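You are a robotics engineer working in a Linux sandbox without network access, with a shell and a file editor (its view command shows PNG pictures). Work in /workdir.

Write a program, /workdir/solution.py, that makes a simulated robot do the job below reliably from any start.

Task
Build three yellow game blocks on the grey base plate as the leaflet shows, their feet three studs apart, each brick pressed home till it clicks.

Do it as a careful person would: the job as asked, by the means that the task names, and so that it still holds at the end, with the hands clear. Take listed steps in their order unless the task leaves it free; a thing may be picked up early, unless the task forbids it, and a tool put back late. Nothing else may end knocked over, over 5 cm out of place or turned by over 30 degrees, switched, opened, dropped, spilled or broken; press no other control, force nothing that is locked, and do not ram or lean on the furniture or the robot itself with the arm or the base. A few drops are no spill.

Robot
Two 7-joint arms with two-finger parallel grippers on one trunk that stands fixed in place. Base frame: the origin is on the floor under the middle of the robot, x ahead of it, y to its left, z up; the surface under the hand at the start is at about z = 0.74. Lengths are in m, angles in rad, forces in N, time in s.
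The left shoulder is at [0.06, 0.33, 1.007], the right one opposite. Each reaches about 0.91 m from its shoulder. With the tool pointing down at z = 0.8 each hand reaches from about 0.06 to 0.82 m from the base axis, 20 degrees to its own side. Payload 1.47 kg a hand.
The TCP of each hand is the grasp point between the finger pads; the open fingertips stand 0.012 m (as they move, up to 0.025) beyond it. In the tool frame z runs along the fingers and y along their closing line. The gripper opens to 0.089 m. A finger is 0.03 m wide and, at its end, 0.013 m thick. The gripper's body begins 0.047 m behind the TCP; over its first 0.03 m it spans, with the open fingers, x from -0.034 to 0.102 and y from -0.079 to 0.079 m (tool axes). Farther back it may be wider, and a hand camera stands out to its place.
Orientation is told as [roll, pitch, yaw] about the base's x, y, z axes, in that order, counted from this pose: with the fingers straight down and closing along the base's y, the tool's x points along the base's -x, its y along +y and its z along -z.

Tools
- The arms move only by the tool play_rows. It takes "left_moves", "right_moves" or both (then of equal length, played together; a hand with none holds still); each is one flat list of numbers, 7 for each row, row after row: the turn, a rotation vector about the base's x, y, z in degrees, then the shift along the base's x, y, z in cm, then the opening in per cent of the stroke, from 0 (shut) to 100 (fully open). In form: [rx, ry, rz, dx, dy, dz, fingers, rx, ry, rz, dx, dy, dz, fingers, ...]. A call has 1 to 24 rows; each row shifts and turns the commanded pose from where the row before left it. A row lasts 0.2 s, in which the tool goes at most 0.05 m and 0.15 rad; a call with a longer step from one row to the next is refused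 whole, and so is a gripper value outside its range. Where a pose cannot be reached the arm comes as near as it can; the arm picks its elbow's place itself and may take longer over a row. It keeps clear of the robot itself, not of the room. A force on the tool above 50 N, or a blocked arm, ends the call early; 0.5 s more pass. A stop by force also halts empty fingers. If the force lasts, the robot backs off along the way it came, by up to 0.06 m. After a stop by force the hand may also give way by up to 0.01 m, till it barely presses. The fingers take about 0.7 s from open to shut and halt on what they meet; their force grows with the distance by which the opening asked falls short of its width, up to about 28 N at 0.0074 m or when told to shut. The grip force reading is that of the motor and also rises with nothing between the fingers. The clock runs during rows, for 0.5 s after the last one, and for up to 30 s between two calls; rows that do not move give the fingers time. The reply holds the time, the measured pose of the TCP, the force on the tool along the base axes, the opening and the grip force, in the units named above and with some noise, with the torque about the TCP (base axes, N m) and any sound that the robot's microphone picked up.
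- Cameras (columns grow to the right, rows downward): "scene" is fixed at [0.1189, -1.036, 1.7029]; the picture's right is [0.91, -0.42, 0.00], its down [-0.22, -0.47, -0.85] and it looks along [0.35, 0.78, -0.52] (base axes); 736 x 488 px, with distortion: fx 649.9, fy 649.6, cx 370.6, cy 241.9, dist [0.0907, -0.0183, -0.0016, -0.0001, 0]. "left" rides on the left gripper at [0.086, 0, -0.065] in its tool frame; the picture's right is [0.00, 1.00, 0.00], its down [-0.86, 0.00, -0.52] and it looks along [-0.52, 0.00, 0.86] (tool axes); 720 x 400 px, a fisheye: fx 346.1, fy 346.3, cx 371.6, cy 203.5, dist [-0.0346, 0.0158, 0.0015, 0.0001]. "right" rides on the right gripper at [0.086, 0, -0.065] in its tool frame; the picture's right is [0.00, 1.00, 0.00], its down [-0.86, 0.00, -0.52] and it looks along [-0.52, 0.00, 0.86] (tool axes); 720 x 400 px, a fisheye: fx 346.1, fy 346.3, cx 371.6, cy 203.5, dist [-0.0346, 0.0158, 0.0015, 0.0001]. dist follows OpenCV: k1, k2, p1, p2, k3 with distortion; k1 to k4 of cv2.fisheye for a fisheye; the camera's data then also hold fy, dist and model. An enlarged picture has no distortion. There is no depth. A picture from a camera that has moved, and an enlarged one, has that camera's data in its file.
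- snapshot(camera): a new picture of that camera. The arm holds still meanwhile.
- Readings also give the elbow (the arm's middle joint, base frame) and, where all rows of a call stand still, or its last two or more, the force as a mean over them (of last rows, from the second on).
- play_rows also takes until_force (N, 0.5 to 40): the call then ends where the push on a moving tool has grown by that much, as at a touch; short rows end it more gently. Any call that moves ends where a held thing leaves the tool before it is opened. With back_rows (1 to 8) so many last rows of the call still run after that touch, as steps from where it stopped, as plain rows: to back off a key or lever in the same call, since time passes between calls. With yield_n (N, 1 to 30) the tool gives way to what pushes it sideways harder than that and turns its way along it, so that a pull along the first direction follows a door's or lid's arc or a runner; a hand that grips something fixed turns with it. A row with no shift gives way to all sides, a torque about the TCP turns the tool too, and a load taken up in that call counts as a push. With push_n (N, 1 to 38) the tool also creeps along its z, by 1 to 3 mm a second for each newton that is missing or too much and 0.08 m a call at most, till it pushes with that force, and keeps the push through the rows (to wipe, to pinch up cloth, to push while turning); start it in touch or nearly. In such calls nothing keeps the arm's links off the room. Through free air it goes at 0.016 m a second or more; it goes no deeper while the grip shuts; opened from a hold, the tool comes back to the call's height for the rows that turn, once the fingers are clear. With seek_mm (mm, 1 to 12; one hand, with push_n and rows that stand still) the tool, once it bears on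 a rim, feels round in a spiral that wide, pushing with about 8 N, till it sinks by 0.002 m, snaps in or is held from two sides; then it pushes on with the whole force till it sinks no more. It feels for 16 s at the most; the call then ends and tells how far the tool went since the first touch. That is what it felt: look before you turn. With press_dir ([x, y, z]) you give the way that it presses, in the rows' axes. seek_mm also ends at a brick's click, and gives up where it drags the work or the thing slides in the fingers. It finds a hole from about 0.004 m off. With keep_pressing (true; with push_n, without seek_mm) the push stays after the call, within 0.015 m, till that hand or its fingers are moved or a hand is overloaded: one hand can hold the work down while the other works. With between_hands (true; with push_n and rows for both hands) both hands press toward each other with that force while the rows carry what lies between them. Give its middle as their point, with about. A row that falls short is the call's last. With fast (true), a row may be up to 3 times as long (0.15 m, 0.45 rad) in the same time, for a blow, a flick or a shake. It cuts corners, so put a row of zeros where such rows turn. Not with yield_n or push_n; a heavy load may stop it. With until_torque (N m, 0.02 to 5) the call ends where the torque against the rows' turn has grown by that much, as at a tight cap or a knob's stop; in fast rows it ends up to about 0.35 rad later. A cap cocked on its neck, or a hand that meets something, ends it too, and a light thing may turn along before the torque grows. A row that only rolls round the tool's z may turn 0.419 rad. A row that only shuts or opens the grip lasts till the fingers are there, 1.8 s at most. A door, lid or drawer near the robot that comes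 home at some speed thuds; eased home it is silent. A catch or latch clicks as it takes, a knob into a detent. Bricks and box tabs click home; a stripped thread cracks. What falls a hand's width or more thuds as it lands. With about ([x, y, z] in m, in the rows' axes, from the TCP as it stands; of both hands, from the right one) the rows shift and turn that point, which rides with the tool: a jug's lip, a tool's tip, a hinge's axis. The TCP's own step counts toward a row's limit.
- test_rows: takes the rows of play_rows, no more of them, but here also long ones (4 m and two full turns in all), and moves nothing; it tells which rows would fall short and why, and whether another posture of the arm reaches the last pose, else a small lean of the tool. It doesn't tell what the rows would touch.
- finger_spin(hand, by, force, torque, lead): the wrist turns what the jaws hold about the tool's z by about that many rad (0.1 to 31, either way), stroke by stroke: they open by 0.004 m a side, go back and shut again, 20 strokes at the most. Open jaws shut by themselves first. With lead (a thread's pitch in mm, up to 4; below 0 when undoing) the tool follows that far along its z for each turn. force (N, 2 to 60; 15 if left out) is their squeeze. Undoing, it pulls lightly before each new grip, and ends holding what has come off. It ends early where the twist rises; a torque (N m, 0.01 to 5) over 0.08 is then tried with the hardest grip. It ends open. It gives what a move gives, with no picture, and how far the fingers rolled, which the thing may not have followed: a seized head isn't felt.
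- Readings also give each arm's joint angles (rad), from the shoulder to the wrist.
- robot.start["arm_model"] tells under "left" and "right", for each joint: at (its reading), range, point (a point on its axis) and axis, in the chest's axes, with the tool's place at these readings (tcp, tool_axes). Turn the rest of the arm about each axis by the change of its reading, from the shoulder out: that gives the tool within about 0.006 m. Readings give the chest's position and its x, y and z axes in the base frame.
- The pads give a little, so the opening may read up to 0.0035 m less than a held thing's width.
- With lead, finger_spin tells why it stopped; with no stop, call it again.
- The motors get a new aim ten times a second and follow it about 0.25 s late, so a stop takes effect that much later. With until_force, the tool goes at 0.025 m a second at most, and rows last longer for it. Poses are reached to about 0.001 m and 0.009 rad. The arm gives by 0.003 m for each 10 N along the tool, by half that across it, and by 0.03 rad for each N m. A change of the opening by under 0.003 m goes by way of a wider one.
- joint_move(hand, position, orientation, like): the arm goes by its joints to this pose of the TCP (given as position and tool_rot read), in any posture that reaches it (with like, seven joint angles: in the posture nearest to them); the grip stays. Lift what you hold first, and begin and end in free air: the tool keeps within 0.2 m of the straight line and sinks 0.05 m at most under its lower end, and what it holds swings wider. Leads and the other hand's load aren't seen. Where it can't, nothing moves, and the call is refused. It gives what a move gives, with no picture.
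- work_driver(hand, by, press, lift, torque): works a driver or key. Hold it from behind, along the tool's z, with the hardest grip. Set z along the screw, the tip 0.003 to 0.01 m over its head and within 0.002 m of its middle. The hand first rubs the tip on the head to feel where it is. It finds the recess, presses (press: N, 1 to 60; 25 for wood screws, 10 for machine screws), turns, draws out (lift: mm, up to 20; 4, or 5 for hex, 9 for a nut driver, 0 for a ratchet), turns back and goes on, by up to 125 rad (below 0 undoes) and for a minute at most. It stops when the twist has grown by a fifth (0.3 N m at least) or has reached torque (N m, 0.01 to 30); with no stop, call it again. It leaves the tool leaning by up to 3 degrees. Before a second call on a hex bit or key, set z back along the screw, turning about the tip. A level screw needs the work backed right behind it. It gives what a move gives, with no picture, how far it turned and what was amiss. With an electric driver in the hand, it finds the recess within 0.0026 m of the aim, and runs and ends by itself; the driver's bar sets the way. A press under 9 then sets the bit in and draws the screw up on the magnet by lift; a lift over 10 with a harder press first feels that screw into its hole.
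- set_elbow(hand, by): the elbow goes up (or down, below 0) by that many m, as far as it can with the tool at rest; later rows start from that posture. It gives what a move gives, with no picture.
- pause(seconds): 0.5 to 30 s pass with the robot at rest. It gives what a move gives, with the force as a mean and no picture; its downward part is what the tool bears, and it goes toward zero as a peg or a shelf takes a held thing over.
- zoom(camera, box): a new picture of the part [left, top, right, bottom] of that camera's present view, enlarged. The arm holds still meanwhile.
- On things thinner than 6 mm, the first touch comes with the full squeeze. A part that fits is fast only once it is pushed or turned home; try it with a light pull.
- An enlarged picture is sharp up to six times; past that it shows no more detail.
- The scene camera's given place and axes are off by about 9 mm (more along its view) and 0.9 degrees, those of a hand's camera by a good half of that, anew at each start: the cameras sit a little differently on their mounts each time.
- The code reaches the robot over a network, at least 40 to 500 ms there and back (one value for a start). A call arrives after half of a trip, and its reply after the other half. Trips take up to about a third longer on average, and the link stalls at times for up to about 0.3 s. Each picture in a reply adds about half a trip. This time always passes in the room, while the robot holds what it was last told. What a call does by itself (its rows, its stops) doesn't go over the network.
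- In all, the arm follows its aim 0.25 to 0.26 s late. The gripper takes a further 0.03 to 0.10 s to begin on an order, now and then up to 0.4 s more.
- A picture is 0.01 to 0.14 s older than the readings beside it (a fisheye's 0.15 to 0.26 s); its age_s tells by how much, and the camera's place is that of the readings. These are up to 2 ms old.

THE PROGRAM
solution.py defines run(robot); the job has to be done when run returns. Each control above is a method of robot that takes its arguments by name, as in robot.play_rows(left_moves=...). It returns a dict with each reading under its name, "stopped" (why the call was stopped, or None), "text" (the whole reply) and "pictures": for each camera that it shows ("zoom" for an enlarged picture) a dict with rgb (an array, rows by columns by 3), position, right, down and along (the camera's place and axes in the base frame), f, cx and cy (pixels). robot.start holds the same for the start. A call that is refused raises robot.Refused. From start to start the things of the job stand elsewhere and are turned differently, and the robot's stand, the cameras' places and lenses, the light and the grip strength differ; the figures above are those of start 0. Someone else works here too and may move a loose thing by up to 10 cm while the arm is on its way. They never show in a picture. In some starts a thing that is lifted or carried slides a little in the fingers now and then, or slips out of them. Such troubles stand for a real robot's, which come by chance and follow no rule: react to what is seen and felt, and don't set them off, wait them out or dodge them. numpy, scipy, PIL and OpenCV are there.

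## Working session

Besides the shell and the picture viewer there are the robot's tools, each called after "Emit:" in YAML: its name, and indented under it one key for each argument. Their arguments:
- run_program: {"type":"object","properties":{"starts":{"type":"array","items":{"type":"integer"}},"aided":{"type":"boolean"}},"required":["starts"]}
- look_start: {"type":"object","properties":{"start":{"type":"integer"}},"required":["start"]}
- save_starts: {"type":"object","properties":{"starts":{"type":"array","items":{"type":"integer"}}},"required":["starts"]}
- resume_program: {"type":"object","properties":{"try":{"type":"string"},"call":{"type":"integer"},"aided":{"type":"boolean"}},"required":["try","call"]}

Start 0 reads:
t: 0.0
left_position: [0.3556, 0.3984, 1.0352]
left_tool_rot: [0.0, 0.0, 0.0]
left_contact_force: [-0.4, 0.6, 0.5]
left_ft_torque: [-0.01, 0.0, 0.01]
left_width: 0.0891
left_gripper_force: 0.1
left_joint angles: [-1.173, -0.831, 0.658, 2.358, 0.469, 1.506, 2.416]
left_elbow: [0.0174, 0.1439, 1.2339]
right_position: [0.5097, -0.0175, 1.0076]
right_tool_rot: [0.0, 0.0, 0.0]
right_contact_force: [0.0, 1.3, 0.3]
right_ft_torque: [0.03, -0.01, 0.0]
right_width: 0.0891
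right_gripper_force: 0.0
right_joint angles: [0.253, 0.262, 0.408, 1.62, -0.108, 1.283, -2.461]
right_elbow: [0.1739, -0.279, 1.2774]
chest position: [0.0, 0.0001, 1.007]
chest axes: [[1.0, 0.0, 0.0], [0.0, 1.0, 0.0], [0.0, 0.0, 1.0]]
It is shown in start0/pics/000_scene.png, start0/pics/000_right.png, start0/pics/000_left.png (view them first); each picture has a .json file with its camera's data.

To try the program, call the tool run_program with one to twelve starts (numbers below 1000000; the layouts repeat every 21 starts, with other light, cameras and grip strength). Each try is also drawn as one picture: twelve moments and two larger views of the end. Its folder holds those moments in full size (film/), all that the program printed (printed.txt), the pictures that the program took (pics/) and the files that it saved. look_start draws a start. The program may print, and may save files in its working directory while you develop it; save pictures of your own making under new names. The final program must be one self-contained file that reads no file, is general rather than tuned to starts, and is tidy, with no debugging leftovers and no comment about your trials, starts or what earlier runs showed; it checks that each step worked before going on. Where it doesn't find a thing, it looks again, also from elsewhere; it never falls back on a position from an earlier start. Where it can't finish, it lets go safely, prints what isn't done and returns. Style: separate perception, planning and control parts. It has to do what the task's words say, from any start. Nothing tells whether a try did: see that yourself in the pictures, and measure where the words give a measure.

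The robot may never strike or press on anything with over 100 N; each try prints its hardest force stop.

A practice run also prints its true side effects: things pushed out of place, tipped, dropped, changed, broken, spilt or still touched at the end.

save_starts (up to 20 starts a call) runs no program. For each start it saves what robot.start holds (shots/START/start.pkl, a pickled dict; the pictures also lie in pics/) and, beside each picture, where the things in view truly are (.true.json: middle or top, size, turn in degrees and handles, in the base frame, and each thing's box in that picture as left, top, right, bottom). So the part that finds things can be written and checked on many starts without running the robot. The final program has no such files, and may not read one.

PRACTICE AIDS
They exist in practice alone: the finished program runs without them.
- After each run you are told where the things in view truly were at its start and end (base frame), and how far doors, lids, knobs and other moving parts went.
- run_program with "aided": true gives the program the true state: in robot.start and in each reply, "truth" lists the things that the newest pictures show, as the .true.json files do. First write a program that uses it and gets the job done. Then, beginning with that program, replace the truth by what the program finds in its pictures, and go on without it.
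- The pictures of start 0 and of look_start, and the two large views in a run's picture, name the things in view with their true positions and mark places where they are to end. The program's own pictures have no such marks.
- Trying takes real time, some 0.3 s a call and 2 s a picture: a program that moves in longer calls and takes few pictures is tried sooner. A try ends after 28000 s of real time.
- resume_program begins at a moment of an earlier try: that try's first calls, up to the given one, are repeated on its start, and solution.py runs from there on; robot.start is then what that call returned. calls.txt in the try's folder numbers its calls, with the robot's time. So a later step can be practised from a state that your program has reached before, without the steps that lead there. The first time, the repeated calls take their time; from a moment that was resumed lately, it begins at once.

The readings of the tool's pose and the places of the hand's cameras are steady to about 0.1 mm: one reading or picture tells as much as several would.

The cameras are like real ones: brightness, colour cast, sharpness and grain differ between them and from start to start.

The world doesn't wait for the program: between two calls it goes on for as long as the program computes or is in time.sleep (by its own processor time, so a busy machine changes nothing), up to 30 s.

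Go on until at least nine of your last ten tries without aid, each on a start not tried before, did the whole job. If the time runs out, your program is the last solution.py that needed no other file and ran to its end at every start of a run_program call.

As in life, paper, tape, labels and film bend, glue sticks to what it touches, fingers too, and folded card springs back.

```bash
cd /workdir; ls -laR . | head -50; cat start0/pics/*.json; nproc; free -g; python3 -c "import cv2,scipy,numpy,sys;print(cv2.__version__,scipy.__version__,numpy.__version__,sys.version)"
```

```text
.:
total 16
drwxr-xr-x  4 agent agent 4096 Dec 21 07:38 .
drwxr-xr-x 22 root  root  4096 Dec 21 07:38 ..
drwxr-xr-x  2 agent agent 4096 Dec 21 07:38 pics
drwxr-xr-x  3 agent agent 4096 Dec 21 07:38 start0

./pics:
total 8
drwxr-xr-x 2 agent agent 4096 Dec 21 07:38 .
drwxr-xr-x 4 agent agent 4096 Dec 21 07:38 ..

./start0:
total 12
drwxr-xr-x 3 agent agent 4096 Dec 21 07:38 .
drwxr-xr-x 4 agent agent 4096 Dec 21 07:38 ..
drwxr-xr-x 2 agent agent 4096 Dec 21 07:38 pics

./start0/pics:
total 1244
drwxr-xr-x 2 agent agent   4096 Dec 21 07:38 .
drwxr-xr-x 3 agent agent   4096 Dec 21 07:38 ..
-rw-r--r-- 1 agent agent    269 Jan  1  1970 000_left.json
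-rw-r--r-- 1 agent agent 379699 Jan  1  1970 000_left.png
-rw-r--r-- 1 agent agent    272 Jan  1  1970 000_right.json
-rw-r--r-- 1 agent agent 394525 Jan  1  1970 000_right.png
-rw-r--r-- 1 agent agent    277 Jan  1  1970 000_scene.json
-rw-r--r-- 1 agent agent 471161 Jan  1  1970 000_scene.png
{"position": [0.269, 0.3996, 1.0998], "right": [0.0001, 1.0, 0.0008], "down": [0.8553, -0.0005, 0.5181], "along": [0.5181, 0.0006, -0.8553], "f": 346.1, "cx": 371.6, "cy": 203.5, "fy": 346.3, "dist": [-0.0346, 0.0158, 0.0015, 0.0001], "model": "fisheye", "age_s": 0.26}{"position": [0.4229, -0.0173, 1.0731], "right": [-0.0001, 1.0, 0.0003], "down": [0.8556, -0.0001, 0.5177], "along": [0.5177, 0.0004, -0.8556], "f": 346.1, "cx": 371.6, "cy": 203.5, "fy": 346.3, "dist": [-0.0346, 0.0158, 0.0015, 0.0001], "model": "fisheye", "age_s": 0.21}{"position": [0.1189, -1.036, 1.7029], "right": [0.9098, -0.4151, 0.0], "down": [-0.2159, -0.4732, -0.8541], "along": [0.3545, 0.777, -0.5201], "f": 649.9, "cx": 370.6, "cy": 241.9, "fy": 649.6, "dist": [0.0907, -0.0183, -0.0016, -0.0001, 0], "model": "radial", "age_s": 0.098}2
               total        used        free      shared  buff/cache   available
Mem:               3           0           3           0           0           3
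Swap:              0           0           0
4.12.0 1.16.1 2.3.5 3.13.15 (main, Aug  5 2026, 12:25:43) [GCC 15.3.0]
```

View /workdir/start0/pics/000_scene.png

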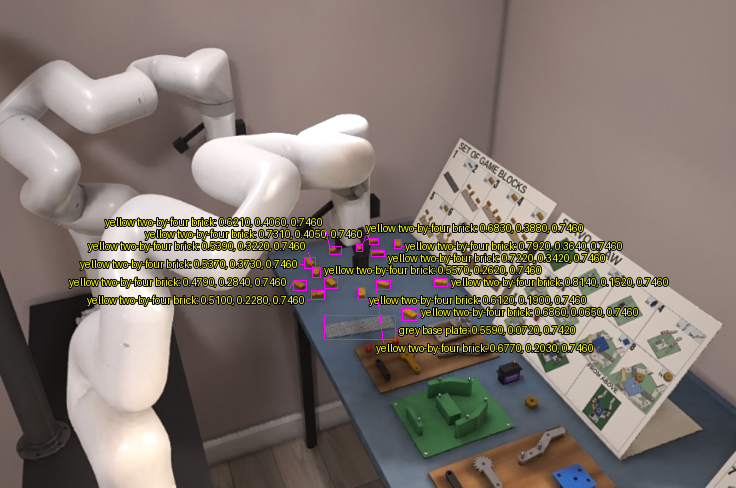

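View /workdir/start0/pics/000_right.png

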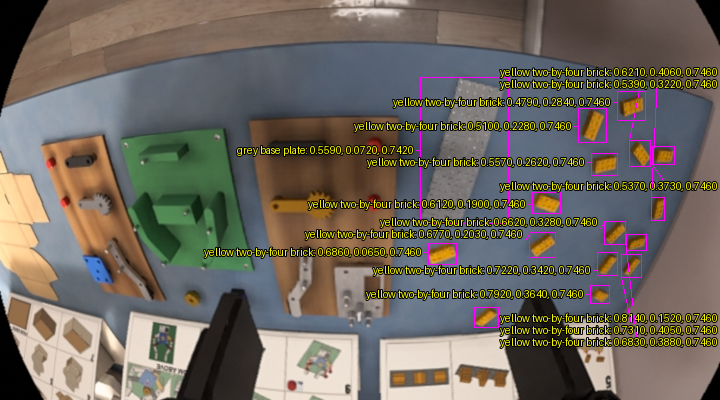

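View /workdir/start0/pics/000_left.png

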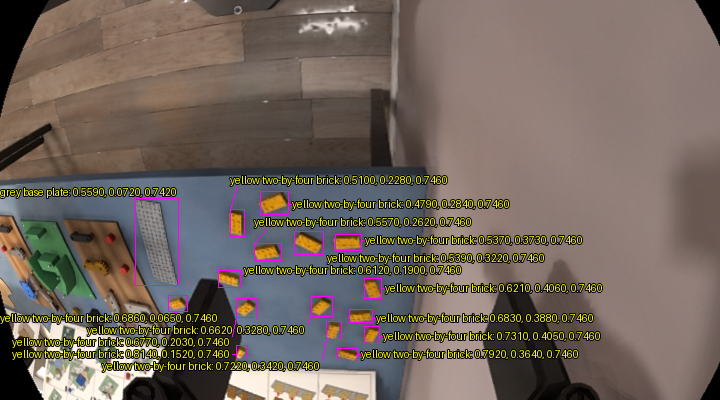

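Emit:
save_starts:
  starts: [0,1,2,3,4,5,6,7,8,9,10,11,12,13,14,15,16,17,18,19]

```text
shots/0: start.pkl, pics/000_scene.true.json, pics/000_right.true.json, pics/000_left.true.json
shots/1: start.pkl, pics/000_scene.true.json, pics/000_right.true.json, pics/000_left.true.json
shots/2: start.pkl, pics/000_scene.true.json, pics/000_right.true.json, pics/000_left.true.json
shots/3: start.pkl, pics/000_scene.true.json, pics/000_right.true.json, pics/000_left.true.json
shots/4: start.pkl, pics/000_scene.true.json, pics/000_right.true.json, pics/000_left.true.json
shots/5: start.pkl, pics/000_scene.true.json, pics/000_right.true.json, pics/000_left.true.json
shots/6: start.pkl, pics/000_scene.true.json, pics/000_right.true.json, pics/000_left.true.json
shots/7: start.pkl, pics/000_scene.true.json, pics/000_right.true.json, pics/000_left.true.json
shots/8: start.pkl, pics/000_scene.true.json, pics/000_right.true.json, pics/000_left.true.json
shots/9: start.pkl, pics/000_scene.true.json, pics/000_right.true.json, pics/000_left.true.json
shots/10: start.pkl, pics/000_scene.true.json, pics/000_right.true.json, pics/000_left.true.json
shots/11: start.pkl, pics/000_scene.true.json, pics/000_right.true.json, pics/000_left.true.json
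shots/12: start.pkl, pics/000_scene.true.json, pics/000_right.true.json, pics/000_left.true.json
shots/13: start.pkl, pics/000_scene.true.json, pics/000_right.true.json, pics/000_left.true.json
shots/14: start.pkl, pics/000_scene.true.json, pics/000_right.true.json, pics/000_left.true.json
shots/15: start.pkl, pics/000_scene.true.json, pics/000_right.true.json, pics/000_left.true.json
shots/16: start.pkl, pics/000_scene.true.json, pics/000_right.true.json, pics/000_left.true.json
shots/17: start.pkl, pics/000_scene.true.json, pics/000_right.true.json, pics/000_left.true.json
shots/18: start.pkl, pics/000_scene.true.json, pics/000_right.true.json, pics/000_left.true.json
shots/19: start.pkl, pics/000_scene.true.json, pics/000_right.true.json, pics/000_left.true.json
```

```bash
cd /workdir; cat > solution.py <<'EOF'
import numpy as np
def run(robot):
    s = robot.start
    for k,v in s.items():
        if k not in ('pictures',): print(k, ':', str(v)[:3000])
    print({k:{a:(b if a!='rgb' else b.shape) for a,b in v.items()} for k,v in s['pictures'].items()})
    r = robot.zoom(camera='scene', box=[400,130,580,290])
    print(r['text'])
    print({k:{a:(b if a!='rgb' else b.shape) for a,b in v.items()} for k,v in r['pictures'].items()})
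    r = robot.zoom(camera='scene', box=[280,220,460,360])
    print([m for m in dir(robot) if not m.startswith('_')])
EOF
```

```text
(no output)
```

Emit:
run_program:
  starts: [0]
  aided: true

```text
start 0: the program ran to its end; ended at 0 s after 2 calls; force stops 0; side effects: none; picture: runs/002_start0/film.png
truly, at the start (base frame, m): grey base plate middle [0.559, 0.072, 0.742], turned 171.0 degrees; yellow two-by-four brick middle [0.612, 0.19, 0.746], turned 73.0 degrees; yellow two-by-four brick middle [0.814, 0.152, 0.746], turned 146.0 degrees; yellow two-by-four brick middle [0.792, 0.364, 0.746], turned -117.0 degrees; yellow two-by-four brick middle [0.537, 0.373, 0.746], turned 94.0 degrees; yellow two-by-four brick middle [0.686, 0.065, 0.746], turned 114.0 degrees; yellow two-by-four brick middle [0.662, 0.328, 0.746], turned 142.0 degrees; yellow two-by-four brick middle [0.731, 0.405, 0.746], turned -18.0 degrees; yellow two-by-four brick middle [0.557, 0.262, 0.746], turned -76.0 degrees; yellow two-by-four brick middle [0.539, 0.322, 0.746], turned -122.0 degrees; yellow two-by-four brick middle [0.683, 0.388, 0.746], turned 101.0 degrees; yellow two-by-four brick middle [0.621, 0.406, 0.746], turned -164.0 degrees; yellow two-by-four brick middle [0.722, 0.342, 0.746], turned 164.0 degrees; yellow two-by-four brick middle [0.51, 0.228, 0.746], turned 168.0 degrees; yellow two-by-four brick middle [0.677, 0.203, 0.746], turned -46.0 degrees; yellow two-by-four brick middle [0.479, 0.284, 0.746], turned -68.0 degrees
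truly, at the end (base frame, m): grey base plate middle [0.559, 0.072, 0.742], turned 171.0 degrees; yellow two-by-four brick middle [0.612, 0.19, 0.746], turned 73.0 degrees; yellow two-by-four brick middle [0.814, 0.152, 0.746], turned 146.0 degrees; yellow two-by-four brick middle [0.792, 0.364, 0.746], turned -117.0 degrees; yellow two-by-four brick middle [0.537, 0.373, 0.746], turned 94.0 degrees; yellow two-by-four brick middle [0.686, 0.065, 0.746], turned 114.0 degrees; yellow two-by-four brick middle [0.662, 0.328, 0.746], turned 142.0 degrees; yellow two-by-four brick middle [0.731, 0.405, 0.746], turned -18.0 degrees; yellow two-by-four brick middle [0.557, 0.262, 0.746], turned -76.0 degrees; yellow two-by-four brick middle [0.539, 0.322, 0.746], turned -122.0 degrees; yellow two-by-four brick middle [0.683, 0.388, 0.746], turned 101.0 degrees; yellow two-by-four brick middle [0.621, 0.406, 0.746], turned -164.0 degrees; yellow two-by-four brick middle [0.722, 0.342, 0.746], turned 164.0 degrees; yellow two-by-four brick middle [0.51, 0.228, 0.746], turned 168.0 degrees; yellow two-by-four brick middle [0.677, 0.203, 0.746], turned -46.0 degrees; yellow two-by-four brick middle [0.479, 0.284, 0.746], turned -68.0 degrees
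39], [-0.5707, 0.686, 0.4514], [-0.7458, -0.663, 0.0646], [-0.6644, 0.7474, 0.0002], [-0.0002, -0.0004, 1.0]], 'slides': [False, False, False, False, False, False, False], 'tcp': [0.3556, 0.3982, 0.0282], 'tool_axes': [[-1.0, 0.0001, -0.0002], [0.0001, 1.0, 0.0004], [0.0002, 0.0004, -1.0]]}, 'right': {'at': [0.25342, 0.26145, 0.40858, 1.61932, -0.10734, 1.28299, -2.46144], 'range': [[-3.05433, 3.05433], [-2.02458, 2.05949], [-3.05433, 3.05433], [-0.05236, 3.15905], [-3.05433, 3.05433], [-1.65806, 3.10669], [-3.05433, 3.05433]], 'point': [[0.06, -0.33, 0.0], [0.06, -0.33, 0.0], [0.1333, -0.311, 0.283], [0.1731, -0.2791, 0.2706], [0.4507, -0.0653, 0.2473], [0.4507, -0.0653, 0.2473], [0.5098, -0.0175, 0.1503]], 'axis': [[0.0, 0.0, 1.0], [-0.2507, 0.9681, 0.0], [0.2502, 0.0648, 0.966], [-0.6017, 0.7921, 0.1027], [0.7455, 0.6031, -0.2838], [-0.6289, 0.7775, 0.0], [0.0001, 0.0, -1.0]], 'slides': [False, False, False, False, False, False, False], 'tcp': [0.5098, -0.0175, 0.0005], 'tool_axes': [[-1.0, 0.0, -0.0001], [0.0, 1.0, 0.0], [0.0001, 0.0, -1.0]]}}
{'scene': {'position': array([ 0.1189, -1.036 ,  1.7029]), 'right': array([ 0.9098, -0.4151,  0.    ]), 'down': array([-0.2159, -0.4732, -0.8541]), 'along': array([ 0.3545,  0.777 , -0.5201]), 'f': 649.9, 'cx': 370.6, 'cy': 241.9, 'fy': 649.6, 'dist': array([ 0.0907, -0.0183, -0.0016, -0.0001,  0.    ]), 'model': 'radial', 'age_s': 0.098, 'rgb': (488, 736, 3)}, 'right': {'position': array([ 0.4229, -0.0173,  1.0731]), 'right': array([-1.e-04,  1.e+00,  3.e-04]), 'down': array([ 8.556e-01, -1.000e-04,  5.177e-01]), 'along': array([ 5.177e-01,  4.000e-04, -8.556e-01]), 'f': 346.1, 'cx': 371.6, 'cy': 203.5, 'fy': 346.3, 'dist': array([-0.0346,  0.0158,  0.0015,  0.0001]), 'model': 'fisheye', 'age_s': 0.21, 'rgb': (400, 720, 3)}, 'left':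 {'position': array([0.269 , 0.3996, 1.0998]), 'right': array([1.e-04, 1.e+00, 8.e-04]), 'down': array([ 8.553e-01, -5.000e-04,  5.181e-01]), 'along': array([ 5.181e-01,  6.000e-04, -8.553e-01]), 'f': 346.1, 'cx': 371.6, 'cy': 203.5, 'fy': 346.3, 'dist': array([-0.0346,  0.0158,  0.0015,  0.0001]), 'model': 'fisheye', 'age_s': 0.26, 'rgb': (400, 720, 3)}}
3.05 times; it has an f, cx and cy of its own
{'zoom': {'position': array([ 0.1189, -1.036 ,  1.7029]), 'right': array([ 0.9098, -0.4151,  0.    ]), 'down': array([-0.2159, -0.4732, -0.8541]), 'along': array([ 0.3545,  0.777 , -0.5201]), 'f': 1980.9, 'cx': 7.0, 'cy': 339.8, 'age_s': 0.095, 'rgb': (486, 736, 3)}}
['Refused', 'start']
```

```bash
cd /workdir; ls -R runs | head -50; cat runs/002_start0/printed.txt | cut -c1-3500; cat runs/002_start0/calls.txt; cat shots/0/pics/000_left.true.json | head -c 1500
```

```text
runs:
002_start0

runs/002_start0:
calls.txt
film
film.png
pics
printed.txt
solution.py

runs/002_start0/film:
00_0s.png
01_0s.png
02_0s.png
03_0s.png
04_0s.png
05_0s.png
06_0s.png
07_0s.png
08_0s.png
09_0s.png
10_0s.png
11_0s.png

runs/002_start0/pics:
000_left.json
000_left.png
000_right.json
000_right.png
000_scene.json
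000_scene.png
001_zoom.json
001_zoom.png
002_zoom.json
002_zoom.png
stopped : None
text : t: 0.0
left_position: [0.3556, 0.3984, 1.0352]
left_tool_rot: [0.0, 0.0, 0.0]
left_contact_force: [-0.4, 0.6, 0.5]
left_ft_torque: [-0.01, 0.0, 0.01]
left_width: 0.0891
left_gripper_force: 0.1
left_joint angles: [-1.173, -0.831, 0.658, 2.358, 0.469, 1.506, 2.416]
left_elbow: [0.0174, 0.1439, 1.2339]
right_position: [0.5097, -0.0175, 1.0076]
right_tool_rot: [0.0, 0.0, 0.0]
right_contact_force: [0.0, 1.3, 0.3]
right_ft_torque: [0.03, -0.01, 0.0]
right_width: 0.0891
right_gripper_force: 0.0
right_joint angles: [0.253, 0.262, 0.408, 1.62, -0.108, 1.283, -2.461]
right_elbow: [0.1739, -0.279, 1.2774]
chest position: [0.0, 0.0001, 1.007]
chest axes: [[1.0, 0.0, 0.0], [0.0, 1.0, 0.0], [0.0, 0.0, 1.0]]
t : 0.0
left_position : [0.3556, 0.3984, 1.0352]
left_tool_rot : [0.0, 0.0, 0.0]
left_contact_force : [-0.4, 0.6, 0.5]
left_ft_torque : [-0.01, 0.0, 0.01]
left_width : 0.0891
left_gripper_force : 0.1
left_joint angles : [-1.173, -0.831, 0.658, 2.358, 0.469, 1.506, 2.416]
left_elbow : [0.0174, 0.1439, 1.2339]
right_position : [0.5097, -0.0175, 1.0076]
right_tool_rot : [0.0, 0.0, 0.0]
right_contact_force : [0.0, 1.3, 0.3]
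right_ft_torque : [0.03, -0.01, 0.0]
right_width : 0.0891
right_gripper_force : 0.0
right_joint angles : [0.253, 0.262, 0.408, 1.62, -0.108, 1.283, -2.461]
right_elbow : [0.1739, -0.279, 1.2774]
chest position : [0.0, 0.0001, 1.007]
chest axes : [[1.0, 0.0, 0.0], [0.0, 1.0, 0.0], [0.0, 0.0, 1.0]]
truth : [{'name': 'grey base plate', 'centre': [0.559, 0.072, 0.742], 'size': [0.16, 0.048, 0.005], 'yaw': 171.0, 'tilt': 0, 'foot_top_z': [0.74, 0.745]}, {'name': 'yellow two-by-four brick', 'centre': [0.612, 0.19, 0.746], 'size': [0.032, 0.016, 0.011], 'yaw': 73.0, 'tilt': 0, 'foot_top_z': [0.74, 0.751]}, {'name': 'yellow two-by-four brick', 'centre': [0.814, 0.152, 0.746], 'size': [0.032, 0.016, 0.011], 'yaw': 146.0, 'tilt': 0, 'foot_top_z': [0.74, 0.751]}, {'name': 'yellow two-by-four brick', 'centre': [0.792, 0.364, 0.746], 'size': [0.032, 0.016, 0.011], 'yaw': -117.0, 'tilt': 0, 'foot_top_z': [0.74, 0.751]}, {'name': 'yellow two-by-four brick', 'centre': [0.537, 0.373, 0.746], 'size': [0.032, 0.016, 0.011], 'yaw': 94.0, 'tilt': 0, 'foot_top_z': [0.74, 0.751]}, {'name': 'yellow two-by-four brick', 'centre': [0.686, 0.065, 0.746], 'size': [0.032, 0.016, 0.011], 'yaw': 114.0, 'tilt': 0, 'foot_top_z': [0.74, 0.751]}, {'name': 'yellow two-by-four brick', 'centre': [0.662, 0.328, 0.746], 'size': [0.032, 0.016, 0.011], 'yaw': 142.0, 'tilt': 0, 'foot_top_z': [0.74, 0.751]}, {'name': 'yellow two-by-four brick', 'centre': [0.731, 0.405, 0.746], 'size': [0.032, 0.016, 0.011], 'yaw': -18.0, 'tilt': 0, 'foot_top_z': [0.74, 0.751]}, {'name': 'yellow two-by-four brick', 'centre': [0.557, 0.262, 0.746], 'size': [0.032, 0.016, 0.011], 'yaw': -76.0, 'tilt': 0, 'foot_top_z': [0.74, 0.751]}, {'name': 'yellow two-by-four brick', 'centre': [0.539, 0.322, 0.746], 'size': [0.032, 0.016, 0.011], 'yaw':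 -122.0, 'tilt': 0, 'foot_top_z': [0.74, 0.751]}, {'name': 'yellow two-by-four brick', 'centre': [0.683, 0.388, 0.746], 'size': [0.032, 0.016, 0.011], 'yaw': 101.0, 'tilt': 0, 'foot_top_z': [0.74, 0.751]}, {'name': 'yellow two-by-four brick', 'centre': [0.621, 0.406, 0.746], 'size': [0.032, 0.016, 0.011], 'yaw': -164.0, 'tilt': 0, 'foot_top_z': [0.74, 0.751]}, {'name': 'yellow two-by-four brick', 'centre': [0.722, 0.342, 0.746], 'size': [0.032, 0.016, 0.011], 'yaw': 164.0, 'tilt': 0, 'foot_top_z': [0.74, 0.751]}, {'name': 'yellow two-by-four brick', 'centre': [0.51, 0.228, 0.746], 'size': [0.032, 0.016, 0.011], 'yaw': 168.0, 'tilt': 0, 'foot_top_z': [0.74, 0.751]}, {'name': 'yellow two-by-four brick', 'centre': [0.677, 0.203, 0.746], 'size': [0.032, 0.016, 0.011], 'yaw': -46.0, 'tilt': 0, 'foot_top_z': [0.74, 0.751]}, {'name': 'yellow two-by-four brick', 'centre': [0.479, 0.284, 0.746], 'size': [0.032, 0.016, 0.011], 'yaw': -68.0, 'tilt': 0, 'foot_top_z': [0.74, 0.751]}]
arm_model : {'left': {'at': [-1.17356, -0.8313, 0.65729, 2.35811, 0.46932, 1.5057, 2.41484], 'range': [[-3.05433, 3.05433], [-2.02458, 2.05949], [-3.05433, 3.05433], [-0.05236, 3.15905], [-3.05433, 3.05433], [-1.65806, 3.10669], [-3.05433, 3.05433]], 'point': [[0.06, 0.33, 0.0], [0.06, 0.33, 0.0], [-0.0238, 0.1304, 0.1974], [0.0166, 0.1438, 0.2281], [0.2987, 0.3476, 0.275], [0.2987, 0.3476, 0.275], [0.3555, 0.3982, 0.178]], 'axis': [[0.0, 0.0, -1.0], [-0.9221, 0.3869, 0.0], [0.2859, 0.6813, -0.6739], [-0.5707, 0.686, 0.4514], [-0.7458, -0.663, 0.0646], [-0.6644, 0.7474, 0.0002], [-0.0002, -0.0004, 1.0]], 'slides': [False, False, False, False, False, False, False], 'tcp': [0.3556, 0.3982, 0.0282], 'tool_axes': [[-1.0, 0.0001, -0.0002], [0.0001, 1.0, 0.0004], [0.0002, 0.0004, -1.0]]}, 'right': {'at': [0.25342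, 0.26145, 0.40858, 1.61932, -0.10734, 1.28299, -2.46144], 'range': [[-3.05433, 3.05433], [-2.02458, 2.05949], [-3.05433, 3.05433], [-0.05236, 3.15905], [-3.05433, 3.05433], [-1.65806, 3.10669], [-3.05433, 3.05433]], 'point': [[0.06, -0.33, 0.0], [0.06, -0.33, 0.0], [0.1333, -0.311, 0.283], [0.1731, -0.2791, 0.2706], [0.4507, -0.0653, 0.2473], [0.4507, -0.0653, 0.2473], [0.5098, -0.0175, 0.1503]], 'axis': [[0.0, 0.0, 1.0], [-0.2507, 0.9681, 0.0], [0.2502, 0.0648, 0.966], [-0.6017, 0.7921, 0.1027], [0.7455, 0.6031, -0.2838], [-0.6289, 0.7775, 0.0], [0.0001, 0.0, -1.0]], 'slides': [False, False, False, False, False, False, False], 'tcp': [0.5098, -0.0175, 0.0005], 'tool_axes': [[-1.0, 0.0, -0.0001], [0.0, 1.0, 0.0], [0.0001, 0.0, -1.0]]}}
{'scene': {'position': array([ 0.1189, -1.036 ,  1.7029]), 'right': array([ 0.9098, -0.4151,  0.    ]), 'down': array([-0.2159, -0.4732, -0.8541]), 'along': array([ 0.3545,  0.777 , -0.5201]), 'f': 649.9, 'cx': 370.6, 'cy': 241.9, 'fy': 649.6, 'dist': array([ 0.0907, -0.0183, -0.0016, -0.0001,  0.    ]), 'model': 'radial', 'age_s': 0.098, 'rgb': (488, 736, 3)}, 'right': {'position': array([ 0.4229, -0.0173,  1.0731]), 'right': array([-1.e-04,  1.e+00,  3.e-04]), 'down': array([ 8.556e-01, -1.000e-04,  5.177e-01]), 'along': array([ 5.177e-01,  4.000e-04, -8.556e-01]), 'f': 346.1, 'cx': 371.6, 'cy': 203.5, 'fy': 346.3, 'dist': array([-0.0346,  0.0158,  0.0015,  0.0001]), 'model': 'fisheye', 'age_s': 0.21, 'rgb': (400, 720, 3)}, 'left': {'position': array([0.269 , 0.3996, 1.0998]), 'right': array([1.e-04, 1.e+00, 8.e-04]), 'down': array([ 8.553e-01, -5.000e-04,  5.181e-01]), 'along': array([ 5.181e-01,  6.000e-04, -8.553e-01]), 'f': 346.1, 'cx': 371.6, 'cy': 203.5, 'fy': 346.3, 'dist': array([-0.0346,  0.0158,  0.0015,  0.0001]), 'model': 'fisheye',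 'age_s': 0.26, 'rgb': (400, 720, 3)}}
3.05 times; it has an f, cx and cy of its own
{'zoom': {'position': array([ 0.1189, -1.036 ,  1.7029]), 'right': array([ 0.9098, -0.4151,  0.    ]), 'down': array([-0.2159, -0.4732, -0.8541]), 'along': array([ 0.3545,  0.777 , -0.5201]), 'f': 1980.9, 'cx': 7.0, 'cy': 339.8, 'age_s': 0.095, 'rgb': (486, 736, 3)}}
['Refused', 'start']
1 0.1 s zoom
2 0.3 s zoom
{"time_s": 0.0, "things": [{"name": "grey base plate", "centre": [0.559, 0.072, 0.742], "size": [0.16, 0.048, 0.005], "yaw": 171.0, "tilt": 0, "foot_top_z": [0.74, 0.745], "box": [135, 198, 178, 285]}, {"name": "yellow two-by-four brick", "centre": [0.612, 0.19, 0.746], "size": [0.032, 0.016, 0.011], "yaw": 73.0, "tilt": 0, "foot_top_z": [0.74, 0.751], "box": [218, 270, 240, 287]}, {"name": "yellow two-by-four brick", "centre": [0.814, 0.152, 0.746], "size": [0.032, 0.016, 0.011], "yaw": 146.0, "tilt": 0, "foot_top_z": [0.74, 0.751], "box": [236, 345, 247, 359]}, {"name": "yellow two-by-four brick", "centre": [0.792, 0.364, 0.746], "size": [0.032, 0.016, 0.011], "yaw": -117.0, "tilt": 0, "foot_top_z": [0.74, 0.751], "box": [337, 348, 357, 361]}, {"name": "yellow two-by-four brick", "centre": [0.537, 0.373, 0.746], "size": [0.032, 0.016, 0.011], "yaw": 94.0, "tilt": 0, "foot_top_z": [0.74, 0.751], "box": [335, 234, 361, 250]}, {"name": "yellow two-by-four brick", "centre": [0.686, 0.065, 0.746], "size": [0.032, 0.016, 0.011], "yaw": 114.0, "tilt": 0, "foot_top_z": [0.74, 0.751], "box": [168, 295, 187, 311]}, {"name": "yellow two-by-four brick", "centre": [0.662, 0.328, 0.746], "size": [0.032, 0.016, 0.011], "yaw": 142.0, "tilt": 0, "foot_top_z": [0.74, 0.751], "box": [311, 296, 332, 316]}, {"name": "yellow two-by-four brick", "centre": [0.731, 0.405, 0.746], "size": [0.032, 0.016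, 0.011], "yaw": -18.0, "tilt": 0, "foot_top_z": [0.74, 0.751], "box": [364, 326, 379, 343]}, {"nam
```

View /workdir/runs/002_start0/pics/001_zoom.png

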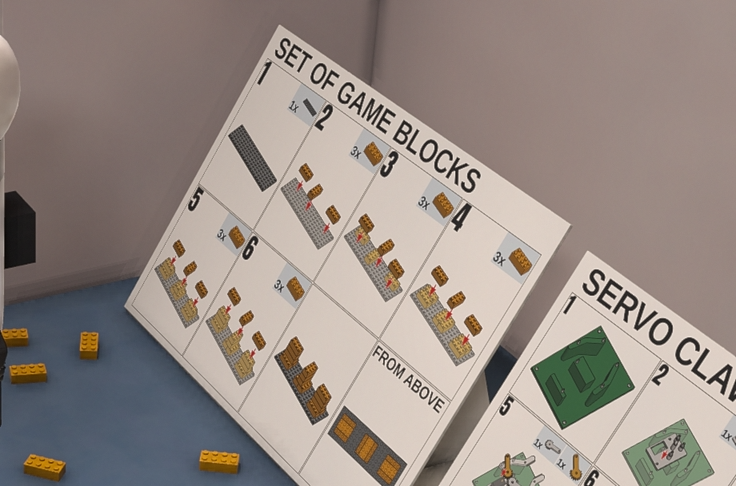

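View /workdir/runs/002_start0/film.png

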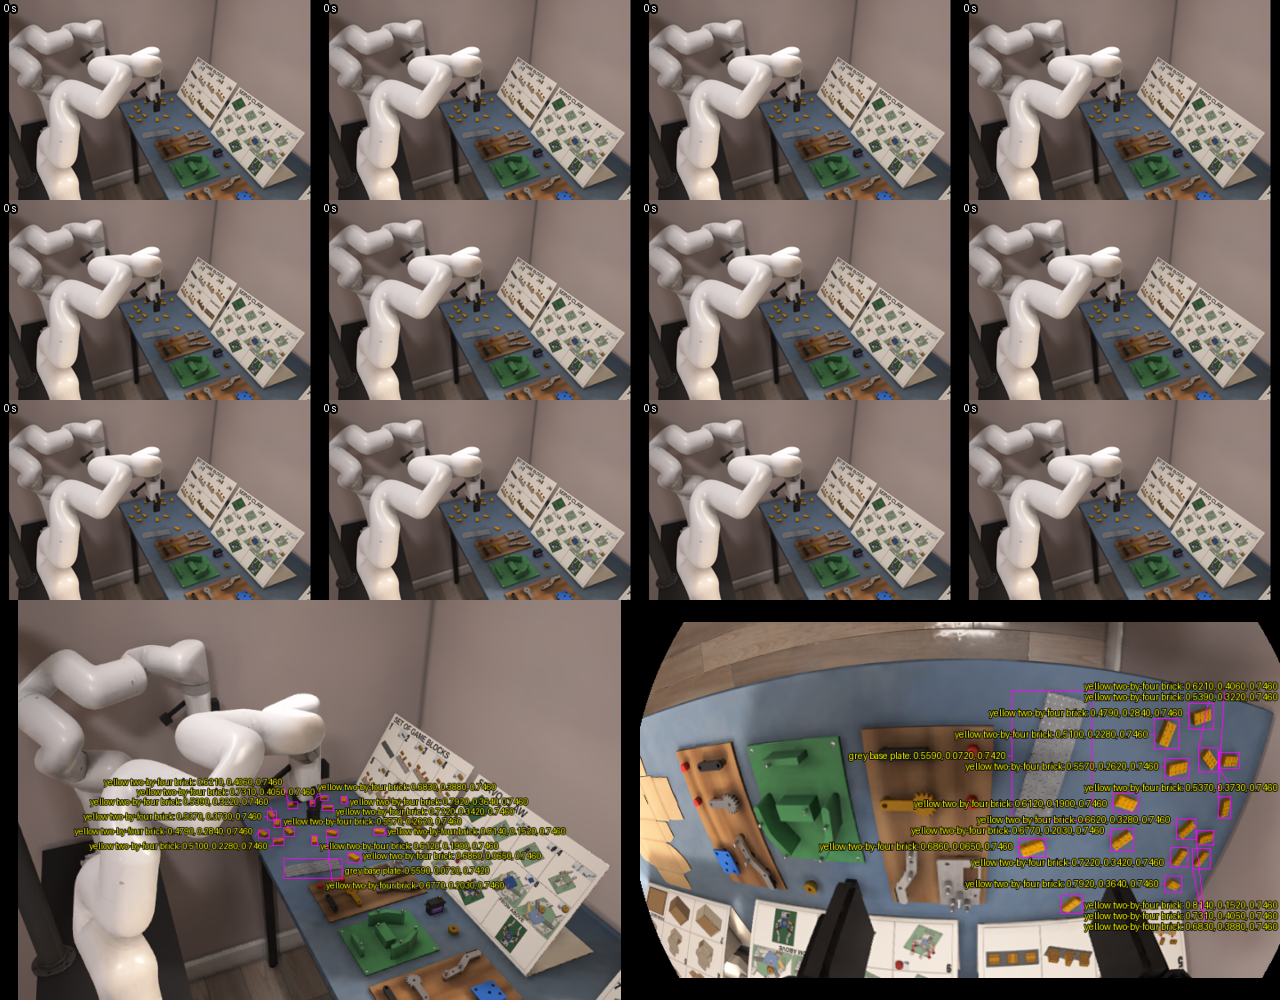

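```bash
cd /workdir; python3 - <<'EOF'
from PIL import Image
for nm,rng in (('a',range(0,6)),('b',range(6,12)),('c',range(12,20))):
    ims=[Image.open(f'shots/{i}/pics/000_scene.png') for i in rng]
    w=max(i.size[0] for i in ims);h=max(i.size[1] for i in ims)
    cols=3 if len(ims)<=6 else 4
    M=Image.new('RGB',(w*cols,h*2))
    for k,i in enumerate(ims): M.paste(i,((k%cols)*w,(k//cols)*h))
    M.save(f'pics/scenes_{nm}.png')
    print([i.size for i in ims])
EOF
```

```text
[(736, 488), (736, 488), (736, 488), (736, 488), (736, 488), (736, 488)]
[(736, 488), (736, 488), (736, 488), (736, 488), (736, 488), (736, 488)]
[(736, 488), (736, 488), (736, 488), (736, 488), (736, 488), (736, 488), (736, 488), (736, 488)]
```

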